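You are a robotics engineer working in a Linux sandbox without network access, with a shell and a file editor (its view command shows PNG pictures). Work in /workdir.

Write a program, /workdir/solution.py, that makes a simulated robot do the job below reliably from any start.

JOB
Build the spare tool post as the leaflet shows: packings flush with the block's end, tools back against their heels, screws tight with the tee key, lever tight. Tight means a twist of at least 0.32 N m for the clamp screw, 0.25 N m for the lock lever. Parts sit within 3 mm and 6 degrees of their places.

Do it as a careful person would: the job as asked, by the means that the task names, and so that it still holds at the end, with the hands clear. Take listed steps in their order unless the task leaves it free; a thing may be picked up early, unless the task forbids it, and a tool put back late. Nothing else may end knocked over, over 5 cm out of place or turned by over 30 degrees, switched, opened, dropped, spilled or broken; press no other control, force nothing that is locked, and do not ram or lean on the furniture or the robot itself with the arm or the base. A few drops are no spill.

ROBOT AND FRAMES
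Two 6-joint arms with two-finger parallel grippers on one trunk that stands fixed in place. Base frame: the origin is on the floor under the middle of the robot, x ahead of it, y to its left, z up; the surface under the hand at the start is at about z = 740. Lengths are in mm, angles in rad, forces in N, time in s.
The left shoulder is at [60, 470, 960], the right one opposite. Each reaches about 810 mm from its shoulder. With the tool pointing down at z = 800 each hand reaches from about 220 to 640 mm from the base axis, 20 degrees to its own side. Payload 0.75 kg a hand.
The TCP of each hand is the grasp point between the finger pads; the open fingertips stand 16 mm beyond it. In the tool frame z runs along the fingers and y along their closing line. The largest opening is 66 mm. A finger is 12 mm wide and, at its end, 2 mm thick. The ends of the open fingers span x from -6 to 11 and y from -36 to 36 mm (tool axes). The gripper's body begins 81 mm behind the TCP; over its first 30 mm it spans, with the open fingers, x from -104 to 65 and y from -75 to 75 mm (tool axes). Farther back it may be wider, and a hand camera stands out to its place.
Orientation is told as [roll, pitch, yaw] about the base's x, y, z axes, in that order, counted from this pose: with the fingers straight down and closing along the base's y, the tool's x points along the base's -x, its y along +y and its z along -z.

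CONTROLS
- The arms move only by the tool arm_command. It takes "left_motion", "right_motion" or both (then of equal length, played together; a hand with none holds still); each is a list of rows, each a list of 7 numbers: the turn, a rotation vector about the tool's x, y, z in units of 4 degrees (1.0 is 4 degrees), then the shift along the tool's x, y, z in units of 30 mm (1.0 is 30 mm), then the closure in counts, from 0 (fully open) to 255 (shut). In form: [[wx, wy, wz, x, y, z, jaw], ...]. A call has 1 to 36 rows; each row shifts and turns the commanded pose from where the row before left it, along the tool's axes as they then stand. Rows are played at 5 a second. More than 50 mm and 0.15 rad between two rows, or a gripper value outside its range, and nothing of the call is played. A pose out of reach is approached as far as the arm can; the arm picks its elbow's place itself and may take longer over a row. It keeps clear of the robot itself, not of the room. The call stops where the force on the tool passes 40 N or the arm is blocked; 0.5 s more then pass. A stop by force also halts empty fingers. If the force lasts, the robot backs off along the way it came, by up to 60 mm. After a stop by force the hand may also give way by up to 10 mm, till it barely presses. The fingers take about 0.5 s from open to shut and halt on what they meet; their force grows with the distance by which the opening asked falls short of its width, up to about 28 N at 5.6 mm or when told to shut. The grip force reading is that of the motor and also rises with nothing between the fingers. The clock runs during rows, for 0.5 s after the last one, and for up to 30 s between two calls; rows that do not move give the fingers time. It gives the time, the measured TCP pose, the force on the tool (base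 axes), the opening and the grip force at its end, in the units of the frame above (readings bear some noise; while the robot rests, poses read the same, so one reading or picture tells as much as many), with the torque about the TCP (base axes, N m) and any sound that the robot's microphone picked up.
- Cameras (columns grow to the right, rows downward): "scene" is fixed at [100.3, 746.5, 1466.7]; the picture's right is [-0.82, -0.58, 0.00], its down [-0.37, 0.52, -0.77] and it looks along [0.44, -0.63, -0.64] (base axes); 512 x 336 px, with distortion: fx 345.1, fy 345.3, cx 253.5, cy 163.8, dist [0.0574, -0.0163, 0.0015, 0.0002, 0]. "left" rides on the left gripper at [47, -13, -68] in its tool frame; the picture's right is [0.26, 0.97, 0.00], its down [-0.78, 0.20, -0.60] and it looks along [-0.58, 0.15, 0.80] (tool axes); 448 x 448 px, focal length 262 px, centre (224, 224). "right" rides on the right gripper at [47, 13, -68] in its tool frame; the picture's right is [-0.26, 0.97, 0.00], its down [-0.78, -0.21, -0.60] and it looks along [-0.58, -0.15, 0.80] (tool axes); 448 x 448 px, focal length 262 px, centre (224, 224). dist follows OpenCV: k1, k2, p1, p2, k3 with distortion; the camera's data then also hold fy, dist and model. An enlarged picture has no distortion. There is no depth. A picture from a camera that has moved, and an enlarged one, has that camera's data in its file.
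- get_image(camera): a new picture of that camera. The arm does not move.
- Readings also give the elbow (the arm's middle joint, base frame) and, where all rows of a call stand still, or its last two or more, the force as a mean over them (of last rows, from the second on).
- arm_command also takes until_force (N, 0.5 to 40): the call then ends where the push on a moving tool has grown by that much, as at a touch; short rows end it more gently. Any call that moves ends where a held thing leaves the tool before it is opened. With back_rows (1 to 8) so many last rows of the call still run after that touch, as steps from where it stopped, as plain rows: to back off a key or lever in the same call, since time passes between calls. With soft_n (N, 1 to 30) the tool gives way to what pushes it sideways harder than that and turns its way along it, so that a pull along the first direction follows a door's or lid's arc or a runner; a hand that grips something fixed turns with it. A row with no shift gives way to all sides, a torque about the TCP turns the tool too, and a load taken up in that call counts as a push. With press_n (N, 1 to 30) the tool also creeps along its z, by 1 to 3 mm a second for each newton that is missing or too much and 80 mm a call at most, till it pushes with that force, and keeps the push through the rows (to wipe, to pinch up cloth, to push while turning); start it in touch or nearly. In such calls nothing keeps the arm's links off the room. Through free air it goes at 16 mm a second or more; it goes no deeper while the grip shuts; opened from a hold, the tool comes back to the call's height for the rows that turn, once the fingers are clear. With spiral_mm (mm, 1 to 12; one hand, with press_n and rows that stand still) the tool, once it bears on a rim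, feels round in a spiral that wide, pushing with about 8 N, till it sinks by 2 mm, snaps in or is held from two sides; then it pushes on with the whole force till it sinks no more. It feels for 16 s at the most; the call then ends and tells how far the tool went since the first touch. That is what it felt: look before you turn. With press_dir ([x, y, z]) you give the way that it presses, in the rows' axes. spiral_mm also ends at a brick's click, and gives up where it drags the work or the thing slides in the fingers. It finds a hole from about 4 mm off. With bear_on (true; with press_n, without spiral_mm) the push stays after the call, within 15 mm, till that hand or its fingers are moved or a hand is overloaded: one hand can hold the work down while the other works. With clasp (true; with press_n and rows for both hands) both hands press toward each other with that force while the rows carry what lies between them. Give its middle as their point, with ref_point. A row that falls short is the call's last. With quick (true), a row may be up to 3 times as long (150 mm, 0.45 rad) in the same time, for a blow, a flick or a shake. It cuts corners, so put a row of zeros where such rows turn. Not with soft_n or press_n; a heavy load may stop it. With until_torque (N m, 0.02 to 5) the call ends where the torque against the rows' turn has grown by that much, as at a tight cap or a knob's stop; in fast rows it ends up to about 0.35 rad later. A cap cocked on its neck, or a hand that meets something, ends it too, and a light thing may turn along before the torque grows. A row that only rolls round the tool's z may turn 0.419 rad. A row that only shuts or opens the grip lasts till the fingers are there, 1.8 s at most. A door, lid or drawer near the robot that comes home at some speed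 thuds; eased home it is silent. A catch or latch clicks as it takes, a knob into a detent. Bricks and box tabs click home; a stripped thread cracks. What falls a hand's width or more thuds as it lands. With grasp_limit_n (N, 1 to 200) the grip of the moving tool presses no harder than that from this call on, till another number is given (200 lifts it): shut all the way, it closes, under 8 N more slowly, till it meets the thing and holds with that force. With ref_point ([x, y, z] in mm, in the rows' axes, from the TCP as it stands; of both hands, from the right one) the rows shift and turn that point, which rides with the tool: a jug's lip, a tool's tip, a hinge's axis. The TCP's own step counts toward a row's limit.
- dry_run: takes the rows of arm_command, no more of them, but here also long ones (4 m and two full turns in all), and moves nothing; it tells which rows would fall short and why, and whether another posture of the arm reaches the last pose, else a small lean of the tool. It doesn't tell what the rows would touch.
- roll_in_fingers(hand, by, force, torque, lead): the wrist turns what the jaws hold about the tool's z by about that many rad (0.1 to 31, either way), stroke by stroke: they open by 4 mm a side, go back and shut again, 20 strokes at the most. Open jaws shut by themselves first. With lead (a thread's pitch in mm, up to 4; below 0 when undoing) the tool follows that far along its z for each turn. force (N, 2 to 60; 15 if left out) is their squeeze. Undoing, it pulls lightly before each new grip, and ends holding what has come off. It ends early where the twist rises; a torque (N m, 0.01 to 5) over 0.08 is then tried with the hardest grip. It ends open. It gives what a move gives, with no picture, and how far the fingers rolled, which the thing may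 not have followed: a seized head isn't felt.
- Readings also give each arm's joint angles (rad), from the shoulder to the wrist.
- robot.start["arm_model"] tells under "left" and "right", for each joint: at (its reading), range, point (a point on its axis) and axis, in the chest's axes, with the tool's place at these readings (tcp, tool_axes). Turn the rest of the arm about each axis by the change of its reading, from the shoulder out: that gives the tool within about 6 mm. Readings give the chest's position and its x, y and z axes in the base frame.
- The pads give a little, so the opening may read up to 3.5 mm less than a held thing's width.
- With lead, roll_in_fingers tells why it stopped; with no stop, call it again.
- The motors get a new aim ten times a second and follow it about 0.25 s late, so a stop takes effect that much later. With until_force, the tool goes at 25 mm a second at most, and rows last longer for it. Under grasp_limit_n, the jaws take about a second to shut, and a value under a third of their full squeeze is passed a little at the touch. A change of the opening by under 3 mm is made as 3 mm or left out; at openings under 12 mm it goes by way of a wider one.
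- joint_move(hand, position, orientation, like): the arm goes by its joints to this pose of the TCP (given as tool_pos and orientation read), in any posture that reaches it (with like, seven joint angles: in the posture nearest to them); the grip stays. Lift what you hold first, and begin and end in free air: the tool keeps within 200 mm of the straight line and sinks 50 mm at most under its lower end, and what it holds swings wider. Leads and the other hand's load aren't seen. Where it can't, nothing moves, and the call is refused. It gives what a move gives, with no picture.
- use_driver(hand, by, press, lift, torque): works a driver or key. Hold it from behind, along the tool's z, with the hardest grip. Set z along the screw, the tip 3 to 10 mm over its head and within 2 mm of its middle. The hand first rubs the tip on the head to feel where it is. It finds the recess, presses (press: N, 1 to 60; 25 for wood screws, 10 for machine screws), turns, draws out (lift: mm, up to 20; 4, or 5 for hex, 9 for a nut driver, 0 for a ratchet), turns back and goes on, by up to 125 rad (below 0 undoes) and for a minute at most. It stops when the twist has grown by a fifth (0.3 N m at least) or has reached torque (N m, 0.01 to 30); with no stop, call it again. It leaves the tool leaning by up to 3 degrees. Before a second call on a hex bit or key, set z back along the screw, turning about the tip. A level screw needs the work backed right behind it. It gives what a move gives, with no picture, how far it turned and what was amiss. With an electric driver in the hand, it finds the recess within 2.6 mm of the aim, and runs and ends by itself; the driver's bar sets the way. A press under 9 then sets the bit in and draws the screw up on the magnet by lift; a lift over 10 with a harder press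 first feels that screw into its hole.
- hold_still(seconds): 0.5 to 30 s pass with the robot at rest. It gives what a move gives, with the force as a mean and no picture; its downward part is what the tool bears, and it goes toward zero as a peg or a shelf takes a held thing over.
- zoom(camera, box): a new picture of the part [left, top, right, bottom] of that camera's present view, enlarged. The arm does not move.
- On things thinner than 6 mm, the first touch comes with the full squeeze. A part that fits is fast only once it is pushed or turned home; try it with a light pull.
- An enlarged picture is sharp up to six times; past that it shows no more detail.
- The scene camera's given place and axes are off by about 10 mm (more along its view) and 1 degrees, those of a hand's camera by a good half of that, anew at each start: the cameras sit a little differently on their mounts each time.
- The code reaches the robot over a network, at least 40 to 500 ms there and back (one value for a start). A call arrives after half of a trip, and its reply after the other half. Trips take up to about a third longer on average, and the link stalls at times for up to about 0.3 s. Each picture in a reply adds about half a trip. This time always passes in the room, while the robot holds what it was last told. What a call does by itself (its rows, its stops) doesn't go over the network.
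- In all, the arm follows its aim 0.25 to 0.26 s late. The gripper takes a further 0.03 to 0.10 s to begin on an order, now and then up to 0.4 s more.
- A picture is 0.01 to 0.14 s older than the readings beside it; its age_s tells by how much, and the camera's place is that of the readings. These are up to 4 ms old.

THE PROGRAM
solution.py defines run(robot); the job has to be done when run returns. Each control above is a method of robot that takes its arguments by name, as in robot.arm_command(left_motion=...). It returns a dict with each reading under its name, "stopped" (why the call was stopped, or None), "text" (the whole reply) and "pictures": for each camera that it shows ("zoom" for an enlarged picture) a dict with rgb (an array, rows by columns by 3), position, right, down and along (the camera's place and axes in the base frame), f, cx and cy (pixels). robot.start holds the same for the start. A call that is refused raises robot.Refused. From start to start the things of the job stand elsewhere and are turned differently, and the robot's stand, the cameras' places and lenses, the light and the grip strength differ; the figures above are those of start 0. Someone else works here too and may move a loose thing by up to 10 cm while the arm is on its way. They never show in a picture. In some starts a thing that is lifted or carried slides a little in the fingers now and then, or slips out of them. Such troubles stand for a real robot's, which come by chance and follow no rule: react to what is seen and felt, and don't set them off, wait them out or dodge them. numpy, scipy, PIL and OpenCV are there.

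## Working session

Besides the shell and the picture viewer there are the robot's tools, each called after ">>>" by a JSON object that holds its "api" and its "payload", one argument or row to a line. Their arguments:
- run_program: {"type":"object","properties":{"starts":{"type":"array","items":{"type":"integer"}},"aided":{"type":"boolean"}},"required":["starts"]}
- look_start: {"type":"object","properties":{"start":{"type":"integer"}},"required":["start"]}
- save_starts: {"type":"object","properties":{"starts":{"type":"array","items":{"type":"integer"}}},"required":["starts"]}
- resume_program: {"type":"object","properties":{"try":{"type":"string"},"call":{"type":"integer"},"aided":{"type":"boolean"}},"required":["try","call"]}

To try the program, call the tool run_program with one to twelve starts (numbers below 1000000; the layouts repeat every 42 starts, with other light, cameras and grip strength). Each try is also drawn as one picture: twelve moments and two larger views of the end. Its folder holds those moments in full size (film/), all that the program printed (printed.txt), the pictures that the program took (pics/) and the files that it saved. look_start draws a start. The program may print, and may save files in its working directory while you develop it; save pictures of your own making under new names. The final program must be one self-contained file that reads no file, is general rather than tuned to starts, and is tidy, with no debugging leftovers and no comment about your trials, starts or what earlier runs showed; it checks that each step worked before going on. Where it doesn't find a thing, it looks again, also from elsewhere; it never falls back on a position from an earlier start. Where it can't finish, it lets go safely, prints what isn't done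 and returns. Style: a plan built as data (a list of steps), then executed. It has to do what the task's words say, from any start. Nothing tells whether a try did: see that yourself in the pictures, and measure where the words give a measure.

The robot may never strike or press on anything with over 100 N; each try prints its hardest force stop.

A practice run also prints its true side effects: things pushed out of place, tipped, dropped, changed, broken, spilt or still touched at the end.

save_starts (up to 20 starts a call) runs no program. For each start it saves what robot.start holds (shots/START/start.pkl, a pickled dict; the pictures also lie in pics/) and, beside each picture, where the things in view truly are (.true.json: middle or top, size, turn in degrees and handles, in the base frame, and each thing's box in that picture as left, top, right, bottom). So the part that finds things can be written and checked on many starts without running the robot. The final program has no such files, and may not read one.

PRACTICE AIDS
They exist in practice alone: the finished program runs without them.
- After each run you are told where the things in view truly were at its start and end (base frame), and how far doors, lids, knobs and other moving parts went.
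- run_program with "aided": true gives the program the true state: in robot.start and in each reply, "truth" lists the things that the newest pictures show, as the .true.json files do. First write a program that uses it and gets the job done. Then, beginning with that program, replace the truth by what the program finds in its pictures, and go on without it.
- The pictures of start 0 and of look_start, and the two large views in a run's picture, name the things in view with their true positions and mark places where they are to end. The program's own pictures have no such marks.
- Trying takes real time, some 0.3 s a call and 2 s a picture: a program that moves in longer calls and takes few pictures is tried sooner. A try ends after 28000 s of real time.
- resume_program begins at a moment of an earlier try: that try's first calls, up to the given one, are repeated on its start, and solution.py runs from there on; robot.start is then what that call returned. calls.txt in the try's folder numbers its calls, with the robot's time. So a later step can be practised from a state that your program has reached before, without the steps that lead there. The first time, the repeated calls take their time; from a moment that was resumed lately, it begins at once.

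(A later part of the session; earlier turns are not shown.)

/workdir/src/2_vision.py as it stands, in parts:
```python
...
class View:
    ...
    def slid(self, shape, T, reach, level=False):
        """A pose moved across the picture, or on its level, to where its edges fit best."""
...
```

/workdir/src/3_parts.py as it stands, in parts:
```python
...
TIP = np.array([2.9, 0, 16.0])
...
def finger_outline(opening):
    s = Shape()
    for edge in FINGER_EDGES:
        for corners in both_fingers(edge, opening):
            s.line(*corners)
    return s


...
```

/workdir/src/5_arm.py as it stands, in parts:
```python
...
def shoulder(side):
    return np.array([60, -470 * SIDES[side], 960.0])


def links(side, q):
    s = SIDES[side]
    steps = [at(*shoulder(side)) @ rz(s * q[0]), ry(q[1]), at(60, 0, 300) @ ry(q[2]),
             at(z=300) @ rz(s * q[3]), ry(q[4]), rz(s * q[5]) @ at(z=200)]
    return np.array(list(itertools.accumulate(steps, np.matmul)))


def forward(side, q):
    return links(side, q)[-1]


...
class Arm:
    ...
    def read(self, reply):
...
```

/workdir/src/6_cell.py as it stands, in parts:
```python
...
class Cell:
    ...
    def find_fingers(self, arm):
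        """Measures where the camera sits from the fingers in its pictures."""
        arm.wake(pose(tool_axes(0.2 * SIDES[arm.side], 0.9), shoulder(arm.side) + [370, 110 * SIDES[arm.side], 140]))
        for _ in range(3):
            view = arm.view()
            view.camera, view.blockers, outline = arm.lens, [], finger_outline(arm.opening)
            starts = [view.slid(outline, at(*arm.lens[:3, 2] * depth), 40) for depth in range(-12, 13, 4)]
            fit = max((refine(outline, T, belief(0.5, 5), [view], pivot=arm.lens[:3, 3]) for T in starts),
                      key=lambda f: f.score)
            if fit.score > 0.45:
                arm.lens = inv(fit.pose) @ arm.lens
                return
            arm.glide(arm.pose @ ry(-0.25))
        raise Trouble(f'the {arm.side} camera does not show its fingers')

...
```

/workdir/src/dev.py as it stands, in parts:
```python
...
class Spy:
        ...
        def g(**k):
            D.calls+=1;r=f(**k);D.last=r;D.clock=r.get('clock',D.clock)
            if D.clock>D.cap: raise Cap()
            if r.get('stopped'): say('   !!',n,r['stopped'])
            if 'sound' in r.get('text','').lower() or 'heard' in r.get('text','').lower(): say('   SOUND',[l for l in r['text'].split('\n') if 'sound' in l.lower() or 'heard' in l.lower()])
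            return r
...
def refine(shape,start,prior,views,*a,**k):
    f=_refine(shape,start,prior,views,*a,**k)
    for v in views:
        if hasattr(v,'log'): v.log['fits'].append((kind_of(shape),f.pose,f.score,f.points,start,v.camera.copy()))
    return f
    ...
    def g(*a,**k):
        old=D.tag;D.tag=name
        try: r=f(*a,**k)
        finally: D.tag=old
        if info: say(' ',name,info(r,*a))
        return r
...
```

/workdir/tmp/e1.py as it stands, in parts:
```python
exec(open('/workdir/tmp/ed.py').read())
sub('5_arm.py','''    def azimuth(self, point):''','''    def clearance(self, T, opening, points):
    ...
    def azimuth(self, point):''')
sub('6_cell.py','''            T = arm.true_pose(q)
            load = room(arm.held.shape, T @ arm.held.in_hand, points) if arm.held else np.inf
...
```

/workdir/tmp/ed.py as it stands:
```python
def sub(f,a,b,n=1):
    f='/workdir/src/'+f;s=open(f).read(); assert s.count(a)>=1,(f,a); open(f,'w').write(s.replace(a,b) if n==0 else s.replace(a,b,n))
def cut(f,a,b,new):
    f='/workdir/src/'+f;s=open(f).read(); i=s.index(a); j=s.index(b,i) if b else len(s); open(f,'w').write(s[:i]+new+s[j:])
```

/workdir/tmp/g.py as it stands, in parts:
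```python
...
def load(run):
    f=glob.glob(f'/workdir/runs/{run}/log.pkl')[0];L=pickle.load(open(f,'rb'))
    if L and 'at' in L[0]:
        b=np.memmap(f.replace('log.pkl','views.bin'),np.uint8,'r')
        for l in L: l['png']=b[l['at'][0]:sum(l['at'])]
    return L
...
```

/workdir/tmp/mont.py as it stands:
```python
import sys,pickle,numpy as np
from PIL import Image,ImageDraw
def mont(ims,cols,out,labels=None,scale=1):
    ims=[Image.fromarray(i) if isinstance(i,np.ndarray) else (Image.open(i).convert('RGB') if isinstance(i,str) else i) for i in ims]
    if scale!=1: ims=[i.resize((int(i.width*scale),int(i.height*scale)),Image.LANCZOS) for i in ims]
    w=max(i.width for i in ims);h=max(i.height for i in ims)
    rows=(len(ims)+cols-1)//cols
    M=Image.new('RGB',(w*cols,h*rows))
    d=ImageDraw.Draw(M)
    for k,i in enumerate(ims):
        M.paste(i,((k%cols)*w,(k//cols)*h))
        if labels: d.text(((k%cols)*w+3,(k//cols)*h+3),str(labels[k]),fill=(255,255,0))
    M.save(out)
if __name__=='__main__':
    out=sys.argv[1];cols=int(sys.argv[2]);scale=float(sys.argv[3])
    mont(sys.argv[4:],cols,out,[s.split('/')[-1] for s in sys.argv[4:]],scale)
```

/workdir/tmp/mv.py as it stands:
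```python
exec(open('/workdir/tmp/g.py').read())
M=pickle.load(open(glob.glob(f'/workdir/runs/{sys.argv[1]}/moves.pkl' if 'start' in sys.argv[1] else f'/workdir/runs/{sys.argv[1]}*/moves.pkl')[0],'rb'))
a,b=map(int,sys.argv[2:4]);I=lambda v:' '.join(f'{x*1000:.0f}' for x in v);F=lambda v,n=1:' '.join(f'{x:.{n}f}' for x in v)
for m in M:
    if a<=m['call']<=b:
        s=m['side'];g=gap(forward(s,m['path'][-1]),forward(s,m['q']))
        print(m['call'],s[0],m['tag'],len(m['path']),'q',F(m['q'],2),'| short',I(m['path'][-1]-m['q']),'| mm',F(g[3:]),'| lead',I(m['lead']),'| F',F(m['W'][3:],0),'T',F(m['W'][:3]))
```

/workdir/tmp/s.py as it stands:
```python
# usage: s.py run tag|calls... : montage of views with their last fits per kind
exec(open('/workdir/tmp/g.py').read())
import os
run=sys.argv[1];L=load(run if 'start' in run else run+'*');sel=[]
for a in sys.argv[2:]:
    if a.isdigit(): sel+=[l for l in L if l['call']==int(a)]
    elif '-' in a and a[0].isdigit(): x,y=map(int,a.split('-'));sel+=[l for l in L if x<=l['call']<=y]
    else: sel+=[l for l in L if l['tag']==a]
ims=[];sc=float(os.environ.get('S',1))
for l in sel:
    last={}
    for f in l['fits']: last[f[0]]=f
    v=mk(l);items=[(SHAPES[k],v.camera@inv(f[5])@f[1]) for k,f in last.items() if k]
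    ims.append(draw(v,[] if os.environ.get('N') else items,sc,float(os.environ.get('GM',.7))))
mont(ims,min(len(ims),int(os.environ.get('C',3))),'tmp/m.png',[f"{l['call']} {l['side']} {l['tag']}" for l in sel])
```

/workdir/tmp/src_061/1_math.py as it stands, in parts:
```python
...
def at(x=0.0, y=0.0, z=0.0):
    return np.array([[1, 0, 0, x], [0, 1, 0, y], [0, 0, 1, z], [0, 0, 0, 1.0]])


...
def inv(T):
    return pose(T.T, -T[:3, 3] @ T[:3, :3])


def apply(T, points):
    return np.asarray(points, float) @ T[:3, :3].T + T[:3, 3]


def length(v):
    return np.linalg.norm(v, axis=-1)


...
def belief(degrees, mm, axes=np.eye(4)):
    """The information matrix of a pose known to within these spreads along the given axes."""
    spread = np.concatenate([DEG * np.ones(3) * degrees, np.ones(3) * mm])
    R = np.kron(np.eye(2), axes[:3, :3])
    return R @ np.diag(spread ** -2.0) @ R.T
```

```bash
cd /workdir && cat > tmp/e2.py <<'EOF'
exec(open('/workdir/tmp/ed.py').read())
cut('6_cell.py','''        for _ in range(3):
            view = arm.view()
            view.camera, view.blockers, outline''','''                arm.lens = inv(fit.pose) @ arm.lens''','''        for aside in ([0], (-10, 0, 10), (-14, -5, 5, 14)):
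            view = arm.view()
            view.camera, view.blockers, outline = arm.lens, [], finger_outline(arm.opening)
            shifts = [at(*arm.lens[:3, :3] @ shift) for shift in itertools.product(aside, aside, range(-21, 22, 3))]
            starts = [view.slid(outline, view.slid(outline, T, 60), 20) for T in shifts]
            fit = max((refine(outline, T, belief(0.5, 5), [view], pivot=arm.lens[:3, 3]) for T in starts),
                      key=lambda f: f.score)
            if fit.score > 0.68:
''')
EOF
python tmp/e2.py; W=200 ./L 063_start126 100 134; W=200 ./L 063_start133 130 300 | grep -v "recover,back_out\|the arm was blocked$" ; W=200 ./L 063_start142 70 400 | grep -v "lined\|entry"
```

```text
/workdir/runs/063_start126
 103 246s released (rot [-0.22 -0.22 -0.] mm [0.84 0.9 0.35]) ([560.0, 30.0, 818.0], 146.0, 0)
 103 246s ##### put the ring on
 108 261s look ring 1.67 [718.4 319.6 739.8 | -0.0 0.1 122.1]
 108 261s inspect ring True [718.4 319.6 739.8 | -0.0 0.1 122.1] (rot [-0.13 -0.06 1.23] mm [-0.09 -0.3 -0.08])
 115 279s take ring left skew 0 moved (rot [0.11 0.6 -0.21] mm [-0.51 0.26 0.63]) opening 52.9 of 54 tilt 37 score 0.84
 121 293s set_down [517.1 507.0 740.0 | 0.0 0.0 90.0]
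 125 301s look ring 1.62 [518.9 506.5 739.0 | 1.0 0.5 89.6]
 125 301s inspect ring True [518.9 506.5 739.0 | 1.0 0.5 89.6] (rot [-0.52 0.99 -0.45] mm [1.81 -0.48 -1.])
 132 318s !! arm_command stopped in row 9 (left hand): the held thing left the tool
   TB follow,send Slip: the left arm was stopped: stopped in row 9 (left hand): the held thing left the tool; the commanded pose
   TB put_on_stud,thread_on,fetch,take,glide,follow,check_hold Slip: the ring is not in the fingers
/workdir/runs/063_start133
 130 354s look ring 1.64 [368.7 -2.4 739.6 | -0.1 -0.8 30.2]
 130 354s inspect ring True [368.7 -2.4 739.6 | -0.1 -0.8 30.2] (rot [0.29 -0.77 0.15] mm [1.62 -1.76 -0.4])
 141 379s take ring right skew 0 moved (rot [-0.43 0.6 -0.11] mm [0.59 -0.26 0.61]) opening 53.1 of 54 tilt 22 score 0.87
 148 394s lined ring [-0.16 -0.03 -0.26] [1.51 -1.23 -5.3] left [0.36 -0.32 0.25]
 149 396s entry [-0.18 -0.35 0.84] [3.9, 3.6, -0.6]
 152 399s lined ring [-0.64 0.37 0.26] [0.26 0.23 -0.63] left [0.26 0.23 -0.63]
 153 403s entry [-1.34 -2.51 -9.65] [-5.7, -4.7, 1.8]
 154 408s entry [-0.99 -1.19 -6.06] [2.7, 2.9, 6.0]
 158 416s seated (rot [-6.56 3.77 -0.78] mm [-0.16 -1.32 6.35]) [-5.0, -5.4, -0.9]
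 165 436s released (rot [0.99 -0.48 1.13] mm [0.51 0.34 0.5]) ([510.0, -70.0, 798.0], -88.0, 0)
 165 436s ##### put the block on
 169 444s look block 1.77 [403.5 137.3 740.6 | -0.0 0.0 175.8]
 169 444s inspect block True [403.5 137.3 740.6 | -0.0 0.0 175.8] (rot [0.15 -0.03 0.94] mm [-0.32 -0.02 -0.14])
 177 466s take block left skew 0 moved (rot [0.01 -0.34 0.3] mm [0.02 0.58 0.07]) opening 51.8 of 52 tilt 60 score 0.76
 179 474s !! arm_command stopped in row 13 (left hand): the held thing left the tool
 179 474s SOUND ['heard: thud']
   TB follow,send Slip: the left arm was stopped: stopped in row 13 (left hand): the held thing left the tool; the commanded pos
   TB put_on_stud,thread_on,travel,arrive,follow,check_hold Slip: the block is not in the fingers
 188 493s look block 0.3 [442.2 98.3 766.2 | 165.1 89.6 133.0]
 188 493s inspect block False [403.5 137.9 740.7 | -0.0 0.4 176.1] (rot [0. 0. 0.] mm [0. 0. 0.])
 222 586s look washer 0.41 [660.1 281.6 757.1 | 0.2 0.0 -0.0]
 222 586s inspect washer False [658.6 287.6 759.8 | 0.0 0.0 -0.0] (rot [0. 0. 0.] mm [0. 0. 0.])
 226 599s look block 1.72 [480.7 64.2 767.7 | 90.1 -0.1 159.5]
 226 599s inspect block True [480.7 64.2 767.7 | 90.1 -0.1 159.5] (rot [-0.01 0.07 -0.54] mm [-1.13 0.58 0.27])
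   TB put_on_stud,thread_on,fetch,take,glide,follow,send Stop: the left arm was stopped: stopped in row 8 (left hand): the arm was blocked; the commanded pose is now t
 252 654s look block 1.71 [470.1 72.8 768.0 | 89.7 -0.2 161.2]
 252 654s inspect block True [470.1 72.8 768.0 | 89.7 -0.2 161.2] (rot [-2.08 -3.2 1.67] mm [0.26 -0.15 -2.87])
   TB put_on_stud,thread_on,fetch,take,glide,follow,send Stop: the left arm was stopped: stopped in row 8 (left hand): the arm was blocked; the commanded pose is now t
 278 708s look block 1.73 [458.6 80.9 768.8 | 90.0 -0.1 165.0]
 278 708s inspect block True [458.6 80.9 768.8 | 90.0 -0.1 165.0] (rot [-3.1 -3.69 3.72] mm [-0.1 -0.17 -4.21])
 286 728s take block left skew 0 moved (rot [-0.01 0.01 0.01] mm [0.1 1.12 -0.8]) opening 51.8 of 52 tilt 23 score 0.88
 287 730s !! arm_command stopped in row 5 (left hand): the force on the tool passed its limit at 40 N
   TB put_on_stud,thread_on,travel,arrive,follow,send Stop: the left arm was stopped: stopped in row 5 (left hand): the force on the tool passed its limit at 40 N (
 296 756s real 773 cpu 126
/workdir/runs/063_start142
 78 200s look screw 1.23 [314.9 -380.7 740.7 | -0.0 82.1 118.9]
 78 200s inspect screw True [314.9 -380.7 740.7 | -0.0 82.1 118.9] (rot [0.77 0.42 0.06] mm [0.86 3.15 -3.03])
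 78 200s ##### bring the parts within reach
 78 200s ##### put the sleeve on
 82 219s look sleeve 1.63 [484.9 186.2 740.7 | -0.2 -0.2 0.0]
 82 219s inspect sleeve True [484.9 186.2 740.7 | -0.2 -0.2 0.0] (rot [-0.18 -0.13 0.03] mm [0.49 -1.16 0.83])
 95 253s take sleeve left skew 0 moved (rot [0.3 -0.08 -0.] mm [1.06 -0.45 -1.66]) opening 17.0 of 18 tilt 52 score 0.64
 108 280s seated (rot [0.53 0.05 -0.28] mm [-0.32 0.04 0.38]) [0.9, 0.6, -2.6]
 112 286s released (rot [-0.1 -0.26 -0.01] mm [0.08 -0.18 1.41]) ([410.0, 80.0, 818.0], -139.0, 0)
 112 286s ##### put the ring on
 116 297s look ring 1.7 [552.0 129.7 740.2 | 0.2 0.2 159.4]
 116 297s inspect ring True [552.0 129.7 740.2 | 0.2 0.2 159.4] (rot [-0.31 -0.16 11.18] mm [0.61 -0.58 0.26])
 126 319s take ring left skew 0 moved (rot [-0.72 0.74 -0.38] mm [0.26 0.02 1.17]) opening 53.0 of 54 tilt 22 score 0.85
 127 322s !! arm_command stopped in row 5 (left hand): the held thing left the tool
   TB follow,send Slip: the left arm was stopped: stopped in row 5 (left hand): the held thing left the tool; the commanded pose
   TB put_on_stud,thread_on,travel,arrive,follow,check_hold Slip: the ring is not in the fingers
 137 344s look ring 1.63 [560.7 120.3 741.3 | 0.2 -0.7 159.4]
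 137 344s inspect ring True [560.7 120.3 741.3 | 0.2 -0.7 159.4] (rot [1.09 0.16 0.38] mm [8.43 -9.48 -0.1])
 146 366s take ring left skew 0 moved (rot [-0.49 0.16 -0.12] mm [0.99 -0.24 0.12]) opening 53.0 of 54 tilt 29 score 0.84
 172 428s seated (rot [-4.68 6.75 0.21] mm [-0.45 -0.1 9.94]) [-3.5, 3.2, 3.4]
 178 443s released (rot [0.05 1. 2.68] mm [0.24 1.09 0.67]) ([410.0, 81.0, 798.0], -87.0, 0)
 178 443s ##### put the block on
 182 454s look block 1.76 [297.7 184.2 739.9 | 0.1 -0.4 115.5]
 182 454s inspect block True [297.7 184.2 739.9 | 0.1 -0.4 115.5] (rot [0.31 0.28 -0.51] mm [-0.75 -0.37 0.09])
 189 472s !! arm_command stopped in row 5 (left hand): the held thing left the tool
   TB follow,send Slip: the left arm was stopped: stopped in row 5 (left hand): the held thing left the tool; the commanded pose
   TB put_on_stud,thread_on,fetch,take,glide,follow,check_hold Slip: the block is not in the fingers
 198 496s look block 1.77 [296.5 185.8 782.2 | -179.9 -0.3 114.2]
 198 496s inspect block True [296.5 185.8 782.2 | -179.9 -0.3 114.2] (rot [-76.29 162.82 0.22] mm [-0.52 1.48 41.27])
 207 519s take block left skew 0 moved (rot [-0.6 0.6 -0.04] mm [1.12 -0.64 -0.21]) opening 52.0 of 52 tilt 39 score 0.84
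 213 536s set_down [414.6 442.4 768.0 | -90.0 0.0 180.0]
 218 547s look block 1.69 [416.5 400.7 766.3 | 90.2 -0.2 179.9]
 218 547s inspect block True [416.5 400.7 766.3 | 90.2 -0.2 179.9] (rot [179.84 -0.14 -0.38] mm [1.95 -41.76 -1.69])
 226 569s take block left skew 0 moved (rot [-0.16 -0.32 0.06] mm [-1.11 0.11 0.62]) opening 52.0 of 52 tilt 23 score 0.78
 253 625s seated (rot [0.65 -0.13 -0.06] mm [0.41 -0.1 2.02]) [2.5, 1.3, -5.7]
 257 631s released (rot [0.19 0.22 0.15] mm [0.53 0.13 1.16]) ([410.0, 80.0, 823.0], -90.0, 0)
 257 631s ##### put packing 1 in
 261 644s look packing 1.52 [265.6 378.5 748.7 | -24.8 -10.7 36.1]
 261 644s inspect packing True [265.6 378.5 748.7 | -24.8 -10.7 36.1] (rot [-18.42 -8.16 -5.08] mm [1.52 -1.71 -1.68])
 270 674s take packing left skew 0 moved (rot [0.74 -0.02 0.63] mm [-1.59 0.63 -0.01]) opening 11.2 of 12 tilt 46 score 0.79
 276 691s set_down [414.6 421.4 740.0 | 0.0 0.0 -120.0]
 280 704s look packing 1.77 [413.8 420.8 739.4 | 0.7 -0.5 -119.8]
 280 704s inspect packing True [413.8 420.8 739.4 | 0.7 -0.5 -119.8] (rot [-0.78 -0.37 0.21] mm [-0.72 -0.63 -0.56])
 290 734s take packing left skew 0 moved (rot [0.4 -0.48 0.34] mm [-0.29 1.79 -0.32]) opening 11.0 of 12 tilt 15 score 0.86
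 314 783s inside (rot [-1.95 -0.06 0.95] mm [-0.16 -0.19 0.78])
 324 806s off packing 0 [0.82 0.75 0.17] (-90.0, 0, [[-12.0, 22.0]])
 324 806s ##### put packing 2 in
 328 816s look packing 1.3 [227.8 295.8 741.3 | -3.6 3.2 -164.7]
 328 816s inspect packing True [227.8 295.8 741.3 | -3.6 3.2 -164.7] (rot [3.73 0.41 0.38] mm [0.01 0.91 -0.76])
 339 845s take packing left skew 0 moved (rot [0.76 0.46 0.53] mm [-3.83 -0.79 -0.06]) opening 11.0 of 12 tilt 43 score 0.64
 345 859s set_down [414.6 421.4 740.0 | 0.0 0.0 -90.0]
 349 868s look packing 1.79 [412.4 422.4 737.9 | 0.0 -0.1 -93.7]
 349 868s inspect packing True [412.4 422.4 737.9 | 0.0 -0.1 -93.7] (rot [-0.11 -0.03 -3.72] mm [-2.14 1.01 -2.1])
 362 901s !! arm_command stopped in row 7 (left hand): the held thing left the tool
   TB follow,send Slip: the left arm was stopped: stopped in row 7 (left hand): the held thing left the tool; the commanded pose
   TB put_in_slot,slide_in,fetch,take,glide,follow,check_hold Slip: the packing is not in the fingers
 371 923s look packing 1.79 [412.7 420.1 737.9 | -0.0 -0.2 -93.9]
 371 923s inspect packing True [412.7 420.1 737.9 | -0.0 -0.2 -93.9] (rot [-0.82 -0.85 -0.12] mm [-0.48 -5.16 0.98])
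 383 955s take packing left skew 0 moved (rot [0.66 0.68 0.02] mm [0.21 2.11 -1.07]) opening 11.0 of 12 tilt 16 score 0.91
```

```bash
cd /workdir && python tmp/mv.py 063_start126 184 190;  python tmp/mv.py 063_start126 236 250; echo; python tmp/mv.py 063_start133 228 236; python tmp/mv.py 063_start133 280 290; grep -n "WEIGHTS" src/*.py | head; sed -n 1,146p src/3_parts.py
```

```text
184 l take 5 q 0.70 0.67 2.03 -2.14 0.72 2.73 | short 3 -1 -1 3 4 5 | mm 0.1 -1.2 1.3 | lead 1 0 -1 4 0 -4 | F -2 1 -1 T 0.0 0.1 -0.1
185 l take 1 q 0.70 0.66 2.03 -2.14 0.72 2.74 | short 0 1 0 -4 0 8 | mm -0.1 -0.3 -0.2 | lead 2 0 -1 5 1 -2 | F 0 -0 -0 T -0.1 0.2 -0.0
186 l take 1 q 0.69 0.68 2.01 -2.15 0.72 2.74 | short 1 -2 -2 5 -0 2 | mm 0.5 -0.9 1.5 | lead 2 0 -1 4 1 -0 | F -2 2 -0 T 0.0 -0.2 0.1
187 l take 1 q 0.69 0.68 2.01 -2.15 0.72 2.74 | short 0 0 1 -4 4 4 | mm 0.1 0.1 0.3 | lead 3 -1 -2 5 1 0 | F -1 1 -0 T -0.1 0.2 -0.1
189 l take 6 q 0.69 0.54 2.04 -2.05 0.67 2.62 | short -0 5 -2 7 -5 -9 | mm -0.8 0.3 -3.3 | lead 3 -1 -2 3 2 1 | F 0 1 -6 T -0.1 0.2 -0.2
238 l take 5 q 0.33 0.80 1.38 0.60 0.59 2.07 | short -1 1 -7 1 6 1 | mm 1.2 -0.6 1.4 | lead -1 1 4 1 -5 -2 | F -2 1 -0 T -0.1 0.2 -0.1
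239 l take 1 q 0.33 0.80 1.38 0.61 0.59 2.06 | short 1 -0 1 -2 2 1 | mm -0.7 -0.2 -0.3 | lead -2 2 2 1 -4 -1 | F 2 -2 -1 T 0.0 0.2 -0.1
240 l take 1 q 0.33 0.82 1.35 0.60 0.60 2.07 | short 2 -1 1 2 -1 -1 | mm -0.2 -1.0 0.7 | lead -2 2 2 1 -4 -1 | F -2 -0 -1 T 0.0 -0.1 0.1
243 l take 6 q 0.34 0.81 1.34 0.54 0.66 2.14 | short -0 -80 11 -2 15 9 | mm 5.6 -2.7 42.5 | lead -1 1 2 1 -4 -1 | F 3 -1 -7 T 0.1 0.2 -0.1
245 l  8 q 0.34 0.81 1.34 0.54 0.66 2.15 | short -2 -76 5 1 17 3 | mm 6.9 -3.0 42.6 | lead 0 0 0 0 0 0 | F 6 -3 -7 T 0.1 0.2 -0.1
247 l  8 q 0.33 0.81 1.35 0.54 0.67 2.15 | short -0 -73 1 0 7 -2 | mm 9.2 -3.8 42.6 | lead 0 0 0 0 0 0 | F -2 0 -7 T -0.1 -0.2 0.1
249 l  8 q 0.34 0.80 1.35 0.53 0.67 2.16 | short -1 -70 -2 10 -0 -7 | mm 11.2 -4.3 42.3 | lead 0 0 0 0 0 0 | F -4 -0 -6 T -0.0 -0.2 0.1

230 l take 5 q 0.54 0.91 1.08 0.48 1.09 1.56 | short 3 -4 9 -3 -3 2 | mm -2.0 -0.1 -0.3 | lead 0 2 -2 2 1 -2 | F 7 -4 -1 T 0.1 0.1 -0.1
231 l take 1 q 0.54 0.91 1.08 0.48 1.09 1.56 | short -1 -0 -1 1 4 -2 | mm -0.3 0.2 0.4 | lead 1 1 1 1 -0 -2 | F -1 2 -2 T -0.1 -0.2 0.2
232 l take 1 q 0.55 0.92 1.09 0.48 1.08 1.57 | short 0 0 -3 4 -2 -4 | mm 0.7 -1.2 1.0 | lead 1 1 1 1 1 -2 | F -6 2 -0 T -0.0 -0.1 0.1
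233 l take 1 q 0.55 0.92 1.09 0.49 1.07 1.56 | short -0 0 1 -1 -1 -0 | mm -0.2 0.4 -0.7 | lead 1 1 -0 2 0 -3 | F 1 -0 -1 T 0.0 0.0 -0.1
236 l take 6 q 0.55 0.92 1.07 0.46 1.14 1.59 | short -0 -73 -3 6 16 9 | mm 6.8 -5.8 42.2 | lead 1 1 -0 2 0 -3 | F -6 3 -8 T -0.0 -0.2 0.1
282 l take 5 q 0.54 0.78 1.35 0.52 0.94 1.58 | short 1 -1 -1 -2 -0 3 | mm 0.3 -0.6 1.0 | lead -1 2 -3 -1 1 2 | F 1 -1 -1 T 0.1 0.1 -0.1
283 l take 1 q 0.54 0.78 1.34 0.52 0.94 1.58 | short -0 0 3 5 -2 -4 | mm -0.7 -0.2 -0.7 | lead -0 2 -3 -2 1 2 | F 2 -1 0 T 0.0 0.1 -0.0
284 l take 1 q 0.55 0.80 1.34 0.52 0.92 1.57 | short -1 -1 -1 -4 2 8 | mm 0.3 0.8 0.2 | lead -0 2 -3 -0 1 1 | F 5 -4 -1 T 0.1 0.2 -0.1
286 l take 6 q 0.55 0.71 1.33 0.49 1.01 1.63 | short 0 6 -2 3 2 -0 | mm -0.6 -0.4 -2.2 | lead -0 1 -3 -1 1 3 | F -1 1 -8 T 0.0 -0.0 0.0
288 l  38 q 0.55 0.71 1.33 0.49 1.00 1.63 | short 84 214 -438 842 -118 -3248 | mm 42.5 -176.3 122.2 | lead -0 1 -3 -1 1 3 | F 3 -1 -8 T 0.1 0.1 -0.1
src/3_parts.py:104:WEIGHTS = {'block': 5.7, 'lever': 1.7, 'ring': 1.2, 'tool': 1.0}
src/5_arm.py:134:            droop += YIELD * WEIGHTS.get(self.held.kind, 0.5) * jacobian(self.side, q, centre)[5]
src/7_grasp.py:87:            cost += 25 * (way is LIFT and WEIGHTS.get(thing.kind, 0) * length((T[:3, 3] - shoulder(arm.side))[:2]) > MOMENT)

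# ---------------------------------------------------------------- the things of the job

STUD_TOP = 96.7
SLIDE_HEIGHT = 53.6
PIN = np.array([-19.0, 0, 0])
PACKING_PLACES = [rz(turn) @ at(-13, 21.3, 9.7) for turn in (0, np.pi)]
ON_PACKING = at(16, 0, 5)
HANDLE = at(10, 0, 21.5) @ ry(-19 * DEG)
SCREW_HOLES = [np.array([x, y, 42.0]) for x in (-14.1, 14.1) for y in (21.3, -21.3)]


def slide_shape():
    s = Shape().box((-36, -108, -25), (36, 42, 0)).box((-29, -116.3, -46.1), (29, 47.4, -25))
    s.box((-62.2, -130.4, -SLIDE_HEIGHT), (62.2, 62.2, -46.1))
    s.rod((0, 0, 0), (0, 0, STUD_TOP - 0.8), 4.76, rims=[0]).rim((0, 0, STUD_TOP), 4)
    s.rod(PIN, PIN + 14 * Z, 3, rims=[0]).rim(PIN + 15 * Z, 2.3)
    s.rod((0, -118.8, -13), (0, -130.8, -13), 17).rod((0, -130.8, -13), (0, -140, -13), 24.4)
    for x, y in itertools.product((-50.3, 50.3), (50.4, -118.8)):
        s.rod((x, y, -46.1), (x, y, -40.6), 6.2)
    return s.hull(list(itertools.product((-22, 22), (-140, -166), (-35, 9))))


def block_shape():
    s = Shape().box((-26, -28, 0), (26, 28, 9.7)).box((-26, -28, 31.3), (26, 28, 42))
    s.box((-26, -14.5, 9.7), (26, 14.5, 31.3), edges='xz').rim((0, 0, 42), 10.3)
    for hole in SCREW_HOLES:
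        s.rim(hole, 4.7)
    return s


def with_nose(s):
    s.prism([(35.4, 6), (48.8, 6), (45.8, 1.4), (35.4, -2.8)], 9.4, 12)
    return s.prism([(35.4, 6), (48, 6), (45, 1.2), (35.4, -5.6)], 1.9, 9.4)


def lever_shape():
    s = Shape().rod((0, 0, 0), (0, 0, 27.6), 15).rim((0, 0, 18.2), 15).rim((0, 0, 0), 6.5)
    s.hull(np.concatenate([15 * circle(16) + 27.6 * Z, 10.5 * circle(16) + 30.9 * Z])).rim(30.9 * Z, 10.5)
    return s.rod(*apply(HANDLE, [0 * X, 62 * X]), 4.4, rims=[])


def key_shape():
    s, hexagon = Shape().rounded_box((-36, -7, 89.5), (36, 7, 106), 3.2, 'red'), 3.46 * circle(6)
    for corner in hexagon:
        s.line(corner, corner + 89.5 * Z)
    return s.line(*hexagon, hexagon[0]).hull(np.concatenate([hexagon, hexagon + 89.5 * Z]))


def screw_block_shape():
    s = Shape().box((-85, -22, 0), (85, 22, 22), 'wood')
    for x in (-66, -22, 22, 66):
        s.rim((x, 0, 22), 4.5)
    return s


SHAPES = {
    'slide': slide_shape(),
    'sleeve': Shape().rod((0, 0, 0), (0, 0, 48), 9, 'bronze').rim(48 * Z, 6.24),
    'ring': Shape().rod((0, 0, 0), (0, 0, 8), 27).rim(8 * Z, 10.3).rim(PIN + 8 * Z, 4.9),
    'block': block_shape(),
    'packing': Shape().box((-39, -6, 0), (39, 6, 5), 'brass').box((-39, -6, 5), (-32, 6, 17), 'brass'),
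    'tool': with_nose(Shape().box((-48, -6, 0), (-17.5, 6, 12), 'green').box((-17.5, -6, 0), (35.4, 6, 12))),
    'screw': Shape().rod(22 * Z, 30 * Z, 6.5, 'dark').rod((0, 0, 0), 22 * Z, 3.7, 'dark', [0]).rim(30 * Z, 3.5),
    'collar': Shape().rod((0, 0, 0), (0, 0, 28), 12).rim(28 * Z, 6.4),
    'washer': Shape().rod((0, 0, 0), (0, 0, 5), 14, 'brass').rim(5 * Z, 6.4),
    'lever': lever_shape(),
    'key': key_shape(),
    'key block': Shape().box((-32, -32, 0), (32, 32, 34), 'wood').rim(34 * Z, 4.5),
    'peg': Shape().box((-22, -22, 0), (22, 22, 11.7), 'wood').rod(11.7 * Z, 20 * Z, 8, 'wood', rims=[]),
    'screw block': screw_block_shape(),
    'rest': (Shape().box((-42, -22, 0), (42, -12.4, 14)).box((-42, 12.4, 0), (42, 22, 14))
             .box((-42, -12.4, 0), (42, 12.4, 5.4))),
    'leaflet': (Shape().box((-96, -210, 0), (96, 210, 3))
                .hull([(x + d, y, z) for x, z in ((-96, 0), (-10, 265)) for y in (-210, 210) for d in (0, 8)])),
}
PIN_HOLE = Shape().rim(PIN + 8 * Z, 4.9)
NOSE = with_nose(Shape().box((-48, -6, 0), (35.4, 6, 12), edges=''))


def resting(kind, turn, raised=0.0):
    """A way to lie on the table, with the shape's middle over the origin."""
    corners = apply(turn, SHAPES[kind].corners)
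    return at(*-apply(turn, SHAPES[kind].middle)[:2], raised - corners[:, 2].min()) @ turn


UPRIGHT, QUARTER = np.eye(4), np.pi / 2
LIES = {kind: [resting(kind, *way) for way in ways] for kind, ways in {
    'leaflet': [[UPRIGHT]], 'screw block': [[UPRIGHT]], 'key block': [[UPRIGHT]], 'peg': [[UPRIGHT]],
    'block': [[UPRIGHT], [ry(QUARTER)], [rx(QUARTER)], [rx(np.pi)]],
    'ring': [[UPRIGHT]], 'rest': [[UPRIGHT]],
    'key': [[UPRIGHT, 6], [rx(QUARTER + 2 * DEG)]],
    'tool': [[UPRIGHT], [ry(-QUARTER)]],
    'lever': [[ry(9 * DEG) @ rx(QUARTER)], [ry(9 * DEG) @ rx(-QUARTER)], [UPRIGHT], [ry(-11 * DEG) @ rx(np.pi)]],
    'packing': [[UPRIGHT], [rx(QUARTER)], [rx(-QUARTER)], [UPRIGHT, 7], [ry(0.3)], [ry(-0.3)],
                [ry(9.5 * DEG) @ rx(np.pi)], [ry(-QUARTER)]],
    'sleeve': [[UPRIGHT], [ry(QUARTER)]],
    'collar': [[UPRIGHT], [ry(QUARTER)]],
    'washer': [[UPRIGHT, 20], [UPRIGHT]],
    'screw': [[ry(83 * DEG)], [UPRIGHT, 6]],
}.items()}
ONLY_AFTER_A_FALL = {'block': (1, 2, 3), 'tool': (1,), 'lever': (3,), 'packing': (6, 7)}
COUNTS = {'packing': 2, 'tool': 2, 'screw': 4}
WEIGHTS = {'block': 5.7, 'lever': 1.7, 'ring': 1.2, 'tool': 1.0}


# ---------------------------------------------------------------- the gripper, in its tool frame

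TIP = np.array([2.9, 0, 16.0])
FINGER = [[(8, 0, 16), (-2.1, 0, 16), (7.5, 2.2, 16), (-2.1, 2.2, 16),
           (17, 4.9, -30), (-18.5, 4.5, -30), (17, 21.8, -30), (-18.5, 21.8, -30)],
          [(17, 4.9, -30), (-18.5, 4.5, -30), (17, 21.8, -30), (-18.5, 21.8, -30)]
          + list(itertools.product((29, -25), (6, 24), (-45, -55)))
          + list(itertools.product((17, -22), (6, 26), [-81]))]
FINGER_EDGES = [[(16.53, 4.95, -30), (7.98, 0, 16), (-2.11, 0, 16), (-23.67, 5.88, -45)],
                [(7.51, 2.18, 16), (16.96, 21.79, -30)],
                [(8.27, 4.95, -35), (1.26, 1.98, -1.43), (-13.58, 5.88, -45)]]
BODY = [((-28, -75, -116), (28, 75, -81)), ((-30, -30, -215), (30, 30, -116)),
        ((-104, -28, -175), (-28, 28, -98)), ((28, -27, -92), (66, 27, -62))]
HAND_BALLS = np.array([(-45, 0, -135, 75), (0, 45, -100, 45), (0, -45, -100, 45), (40, 0, -77, 40),
                       (0, 0, -50, 55), (0, 0, -5, 40)])
OPEN = 66.0


def both_fingers(corners, opening):
    return [(np.array(corners) + opening / 2 * Y) * [1, side, 1] for side in (-1, 1)]


@functools.lru_cache(None)
def finger_shape(opening):
    s = Shape()
    for piece in FINGER:
        for corners in both_fingers(piece, opening):
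            s.hull(corners)
    return s


@functools.lru_cache(None)
def gripper_shape(opening):
    s = Shape()
    s.solids += finger_shape(opening).solids
    for low, high in BODY:
        s.box(low, high)
    return s
```

```bash
cd /workdir && cat > tmp/tq.py <<'EOF'
exec(open('/workdir/tmp/g.py').read())
import os,re
rows=[]
for d in sorted(glob.glob('runs/0*')):
    if not os.path.exists(d+'/moves.pkl') or not os.path.exists(d+'/log.txt'): continue
    try: M=pickle.load(open(d+'/moves.pkl','rb'))
    except Exception: continue
    for m in M:
        if m.get('tag')=='take' and len(m['path'])>=5 and 'W' in m:
            s=m['side'];A,B=forward(s,m['q0']),forward(s,m['path'][-1])
            if (B-A)[2,3]>35 and length((B-A)[:2,3])<6:
                short=(m['path'][-1]-m['q'])[1]
                q=m['q0'];L=links(s,q);lev=lambda p:length((p-shoulder(s))[:2])
                if m['W'][5]<-4.5 or short<-0.03: rows.append((round(9*lev(apply(A,(0,0,-100)))+5.7*lev(apply(A,TIP))),round(lev(L[2,:3,3])),round(lev(L[3,:3,3])),round(lev(apply(A,TIP))),round(short*1000),round(m['W'][5]),d[5:],m['call']))
for r in sorted(rows)[-40:]: print(r)
EOF
python tmp/tq.py
```

```text
(5269, 181, 360, 360, 4, -8, '063_start142', 226)
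(5702, 238, 425, 375, -3, -7, '063_start142', 207)
(5800, 243, 390, 407, 0, -9, '061_start44', 155)
(5805, 245, 392, 407, 3, -7, '058_start2', 150)
(5806, 245, 391, 407, 6, -6, '063_start128', 158)
(5815, 251, 444, 380, -2, -7, '061_start58', 165)
(6420, 215, 349, 482, 7, -7, '058_start10', 215)
(6431, 215, 351, 483, 1, -7, '063_start136', 253)
(6570, 244, 426, 463, -5, -8, '058_start7', 342)
(6592, 229, 422, 463, -34, -2, '062_start86', 1057)
(6607, 243, 386, 487, 0, -7, '063_start133', 177)
(6771, 214, 404, 490, 7, -7, '058_start11', 210)
(6787, 215, 404, 491, 4, -8, '061_start53', 162)
(6791, 282, 522, 437, 6, -7, '058_start1', 159)
(6817, 224, 398, 498, 1, -7, '061_start50', 199)
(6829, 224, 399, 499, 5, -6, '063_start134', 162)
(6859, 236, 365, 518, 6, -6, '061_start42', 180)
(6863, 236, 366, 519, 5, -6, '063_start126', 189)
(6865, 234, 366, 518, 4, -6, '058_start0', 177)
(6912, 229, 376, 519, -24, -8, '020_start0', 175)
(7019, 267, 489, 478, 0, -7, '063_start129', 147)
(7568, 247, 397, 572, 9, -6, '063_start131', 171)
(7654, 276, 494, 541, 8, -6, '063_start138', 220)
(7672, 277, 496, 542, 3, -7, '061_start54', 180)
(7835, 256, 509, 547, 6, -8, '063_start133', 286)
(8080, 249, 486, 581, -80, -8, '063_start126', 295)
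(8092, 267, 532, 561, -74, -8, '063_start133', 262)
(8258, 255, 499, 593, -81, -5, '063_start126', 268)
(8317, 275, 547, 577, -73, -8, '063_start133', 236)
(8400, 260, 508, 604, -80, -7, '063_start126', 243)
(9502, 292, 538, 700, -76, 0, '058_start7', 285)
```

```bash
cd /workdir && W=200 ./L 063_start129 160 520 | cut -c1-200
```

```text
/workdir/runs/063_start129
 166 368s lined block [-0.08 -0.17 -0.07] [0.7 -0.85 0.78] left [0.21 -0.21 -0.19]
 167 371s entry [0.6 -0.45 -1.01] [1.3, 1.2, -7.3]
 170 374s seated (rot [0.03 -0.15 -0.27] mm [0.48 0.29 0.9]) [1.1, -1.5, -7.6]
 174 378s released (rot [-0.07 0.01 -0.01] mm [0.56 -0.12 0.73]) ([510.0, 130.0, 823.0], -90.0, 0)
 174 378s ##### put packing 1 in
 178 391s look packing 1.58 [431.3 460.9 752.6 | -0.1 -19.6 31.6]
 178 391s inspect packing True [431.3 460.9 752.6 | -0.1 -19.6 31.6] (rot [-41.43 -36.27 171.2] mm [0.47 -0.77 -0.9])
 188 417s take packing left skew 0 moved (rot [-0.08 0.37 -0.08] mm [0.74 0.28 0.12]) opening 11.3 of 12 tilt 34 score 0.73
 198 438s lined packing [-0.47 -0.76 -0.37] [2.62 -9.97 -0.84] left [-0.51 -0.02 -0.96]
 202 447s inside (rot [-1.06 0.8 -0.32] mm [-0.59 -0.2 0.27])
 211 464s off packing 0 [0.2 -0.75 -0.01] (-90.0, 0, [[-12.0, 20.0]])
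 211 464s ##### put packing 2 in
 215 474s look packing 1.58 [426.7 572.0 739.6 | 0.1 -0.2 72.9]
 215 474s inspect packing True [426.7 572.0 739.6 | 0.1 -0.2 72.9] (rot [-0.74 1.55 -0.23] mm [-1.11 -0.55 0.76])
 227 502s take packing left skew 0 moved (rot [-0.08 0.41 0.17] mm [-1.04 -0.84 -0.86]) opening 10.8 of 12 tilt 15 score 0.76
 236 530s lined packing [-0.66 -0.64 0.06] [2.17 8.76 4.81] left [0.11 -0.18 0.15]
 238 530s lined packing [0.24 0.17 0.7] [0.34 0.11 0.26] left [0.34 0.11 0.26]
 241 534s inside (rot [-0.29 0.84 -7.11] mm [-3.33 -8.25 3.42])
 250 548s lined packing [0.88 -0.99 5.95] [4.67 3.95 -3.04] left [-0.2 0.4 0.51]
 252 548s lined packing [0.26 -0.06 0.13] [-0.44 0.08 0.61] left [-0.44 0.08 0.61]
 256 553s inside (rot [0.44 -0.32 -0.88] mm [0.36 0.5 0.08])
 264 569s off packing 1 [19.71 0.17 0.35] (-86.0, 0, [[-12.6, 20.9], [-6.5, -21.6]])
 264 569s off packing 1 [19.71 0.17 0.35] (-86.0, 0, [[-12.6, 20.9], [-6.5, -21.6]])
 275 588s off packing 1 [0.03 1.07 0.2] (-86.0, 0, [[-12.6, 20.9], [13.6, -21.0]])
 275 588s ##### put tool 1 in
 280 602s off packing 0 [0.29 -0.58 -0.19] (-86.0, 0, [[-12.6, 20.9], [13.6, -21.0]])
 284 611s look tool 1.66 [624.1 429.7 739.4 | 0.1 -0.2 -20.7]
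 284 611s inspect tool True [624.1 429.7 739.4 | 0.1 -0.2 -20.7] (rot [0.05 -0.28 0.14] mm [0.63 0.09 -1.02])
 291 630s take tool left skew 0 moved (rot [0.05 0.06 0.2] mm [-0.28 -0.57 -0.03]) opening 11.3 of 12 tilt 23 score 0.91
 303 666s lined tool [0.59 0.28 -0.13] [-1.24 -11.59 -6.25] left [-0. 0.09 0.42]
 305 666s lined tool [-0.09 0.13 0.05] [-0.02 0.06 0.18] left [-0.02 0.06 0.18]
 308 670s inside (rot [0.51 0.25 1.21] mm [-0.69 9.8 2.09])
 313 677s lined tool [-0.64 -0.15 -1.09] [0.17 -6.02 -0.84] left [-0.41 -0.38 -0.59]
 316 680s inside (rot [0.57 0.55 0.34] mm [-0.88 1.47 -0.95])
 402 876s look tool 0.6 [617.8 -155.1 740.6 | 0.0 0.0 25.2]
 402 876s inspect tool False [608.8 -160.3 739.3 | -0.0 -0.1 25.4] (rot [0. 0. 0.] mm [0. 0. 0.])
 406 892s look packing 0.62 [684.1 -277.4 754.3 | -32.4 -10.5 -171.3]
 406 892s inspect packing False [692.8 -276.8 742.5 | 1.1 3.8 -177.8] (rot [0. 0. 0.] mm [0. 0. 0.])
 410 907s look packing 0.79 [377.7 -230.6 745.5 | 46.7 -1.3 90.2]
 414 914s look packing 0.59 [376.2 -227.6 741.6 | -82.1 -1.2 -90.9]
 414 914s inspect packing False [375.1 -225.9 744.0 | 82.8 0.0 89.5] (rot [0. 0. 0.] mm [0. 0. 0.])
 418 924s look packing 0.82 [382.0 -134.6 742.7 | -1.3 0.6 -90.4]
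 422 934s look packing 0.87 [382.0 -134.1 742.5 | -2.4 1.0 -90.4]
 426 942s look packing 0.88 [377.5 -165.4 750.9 | 2.9 14.5 82.9]
 426 942s inspect packing False [385.3 -133.8 752.1 | 2.6 -17.2 -96.4] (rot [0. 0. 0.] mm [0. 0. 0.])
 430 964s look screw 1.38 [360.1 -322.0 743.3 | 0.3 81.7 31.7]
 430 964s inspect screw True [360.1 -322.0 743.3 | 0.3 81.7 31.7] (rot [0.62 -1.13 8.46] mm [1.84 1.47 -0.6])
 464 1032s look tool 0.6 [622.8 -159.5 745.7 | -90.1 -1.1 25.2]
 464 1032s inspect tool False [618.0 -153.7 740.0 | -0.1 0.0 21.6] (rot [0. 0. 0.] mm [0. 0. 0.])
 468 1052s look packing 0.58 [690.8 -279.7 751.6 | -9.5 -15.9 -2.0]
 468 1052s inspect packing False [691.6 -276.1 738.3 | 1.0 -2.1 2.2] (rot [0. 0. 0.] mm [0. 0. 0.])
 472 1073s look packing 0.85 [512.5 -55.4 757.7 | -151.8 7.2 -63.1]
 476 1086s look packing 0.72 [514.3 -54.5 754.8 | 170.0 4.1 -65.2]
 476 1086s inspect packing False [515.8 -52.4 753.4 | -179.7 7.7 -68.0] (rot [0. 0. 0.] mm [0. 0. 0.])
 480 1112s look screw 1.33 [458.1 -56.3 742.2 | -0.1 81.7 -171.1]
 480 1112s inspect screw True [458.1 -56.3 742.2 | -0.1 81.7 -171.1] (rot [-0.27 1.35 -5.76] mm [1.01 3.09 -1.55])
 514 1179s look tool 0.61 [617.6 -155.9 740.7 | -0.3 0.4 -154.6]
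 514 1179s inspect tool False [619.4 -159.1 739.8 | 0.0 -0.0 -144.5] (rot [0. 0. 0.] mm [0. 0. 0.])
 518 1188s look tool 0.6 [623.7 -159.2 746.9 | -89.9 -0.4 25.1]
 518 1188s inspect tool False [618.4 -154.9 740.3 | -0.0 -0.0 22.2] (rot [0. 0. 0.] mm [0. 0. 0.])
```

```bash
cd /workdir && C=4 S=1 python tmp/s.py 063_start129 304-330; python tmp/mv.py 063_start129 300 324; python tmp/mv.py 063_start129 232 242
```

```text
300 l  1 q 0.76 0.53 1.62 -0.44 0.78 -1.98 | short -0 0 -2 -2 -2 -0 | mm 1.0 -0.8 0.7 | lead 1 3 -1 3 1 -0 | F 1 -0 -2 T -0.2 -0.1 -0.0
301 l  1 q 0.76 0.53 1.62 -0.45 0.78 -1.97 | short -0 0 -0 6 -5 -5 | mm -0.2 -1.3 -0.3 | lead 1 3 -1 3 0 -0 | F 3 -3 -2 T 0.1 0.2 0.1
302 l  1 q 0.76 0.53 1.62 -0.45 0.77 -1.98 | short 0 -0 0 4 -1 3 | mm -0.4 -0.5 -0.1 | lead 1 3 -1 4 -1 -1 | F 0 -2 -2 T 0.2 0.1 0.1
303 l  1 q 0.76 0.53 1.62 -0.45 0.77 -1.97 | short -0 0 -0 -1 1 -2 | mm 0.1 0.2 0.0 | lead 1 3 -1 5 -2 -1 | F 0 -1 -2 T -0.1 0.1 0.0
306 l  6 q 0.77 0.56 1.57 -0.44 0.82 -1.96 | short 13 10 -8 3 -11 -3 | mm -2.4 -8.7 -2.4 | lead 1 3 -1 5 -1 -1 | F -8 12 2 T -0.1 -0.1 -0.0
309 l  5 q 0.75 0.53 1.62 -0.44 0.79 -1.97 | short 0 0 -5 2 5 1 | mm 0.6 -0.5 1.2 | lead 1 3 -1 5 -1 -1 | F 0 -0 -2 T 0.1 0.0 -0.0
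312 l  1 q 0.75 0.54 1.62 -0.43 0.77 -1.99 | short 1 -3 -0 -6 2 5 | mm 0.3 -0.1 1.6 | lead 1 3 -1 5 -1 -1 | F -0 1 -3 T -0.1 -0.1 -0.1
313 l  1 q 0.75 0.53 1.62 -0.44 0.77 -1.99 | short -0 1 -0 4 -0 -3 | mm -0.4 -0.3 -0.5 | lead 1 2 -1 4 -1 -0 | F 1 -2 -1 T 0.2 0.1 0.0
314 l  6 q 0.78 0.57 1.56 -0.43 0.81 -1.98 | short 1 -2 -0 -4 -4 -3 | mm 0.5 -1.0 1.1 | lead 1 2 -1 5 -1 -0 | F -1 2 -2 T -0.0 0.1 0.0
317 l  1 q 0.78 0.57 1.55 -0.43 0.81 -1.97 | short 3 1 1 -1 -3 -1 | mm -0.7 -1.4 -0.3 | lead 1 2 -1 5 -1 -0 | F -1 2 -2 T 0.0 0.0 -0.0
318 l  1 q 0.78 0.57 1.55 -0.41 0.81 -1.99 | short 2 0 1 -3 -2 5 | mm -0.5 -0.9 -0.1 | lead 1 2 -1 5 -1 -0 | F 2 -2 -1 T 0.1 0.1 0.0
319 l  1 q 0.78 0.57 1.55 -0.41 0.81 -1.98 | short -0 0 0 5 -2 -5 | mm -0.4 -0.5 -0.4 | lead 1 2 -1 5 -1 -0 | F 2 -1 -2 T 0.2 0.1 0.0
320 l  2 q 0.78 0.56 1.57 -0.45 0.78 -1.95 | short -1 5 -1 6 1 -9 | mm -0.6 0.5 -2.4 | lead 1 2 -1 5 -1 -0 | F 4 -4 -0 T 0.1 0.2 0.1
322 l  6 q 0.81 0.46 1.60 -0.42 0.86 -1.96 | short -1 -2 1 0 -1 -2 | mm 0.2 0.1 1.0 | lead 1 2 -1 5 -1 -0 | F -1 1 -2 T -0.2 -0.1 -0.1
323 l  25 q 0.59 0.25 1.76 0.01 0.61 0.02 | short 1 0 3 -5 -1 6 | mm -0.5 0.3 -0.9 | lead 1 2 -1 5 -1 -0 | F -1 0 -1 T -0.2 -0.2 0.0
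232 r gauge 15 q 0.54 0.48 1.70 1.26 0.70 -1.82 | short 1 5 -6 3 5 -0 | mm -0.1 1.8 0.1 | lead -1 1 2 0 0 1 | F -1 0 -0 T -0.1 0.0 0.1
235 l  2 q 0.83 0.72 1.26 -0.25 1.00 -2.15 | short -0 4 -3 4 1 -2 | mm -0.2 -0.4 -1.3 | lead 0 0 0 0 0 0 | F 0 1 -2 T -0.0 -0.0 -0.1
236 l  1 q 0.83 0.72 1.26 -0.25 1.00 -2.15 | short 0 -0 -0 -1 -1 2 | mm 0.1 -0.2 0.1 | lead -0 1 -1 1 0 -0 | F 5 -5 -1 T 0.0 0.1 -0.0
239 l  6 q 0.81 0.68 1.32 -0.25 0.96 -2.18 | short -9 7 -2 -2 9 22 | mm 2.3 5.5 -3.5 | lead -0 1 -1 1 0 -0 | F -0 -2 -2 T -0.1 0.0 -0.3
242 l  5 q 0.83 0.71 1.27 -0.25 0.99 -2.16 | short 1 0 -1 -2 2 -2 | mm 0.1 -0.1 0.4 | lead -0 1 -1 1 0 -0 | F -1 0 -2 T -0.0 -0.0 -0.0
```

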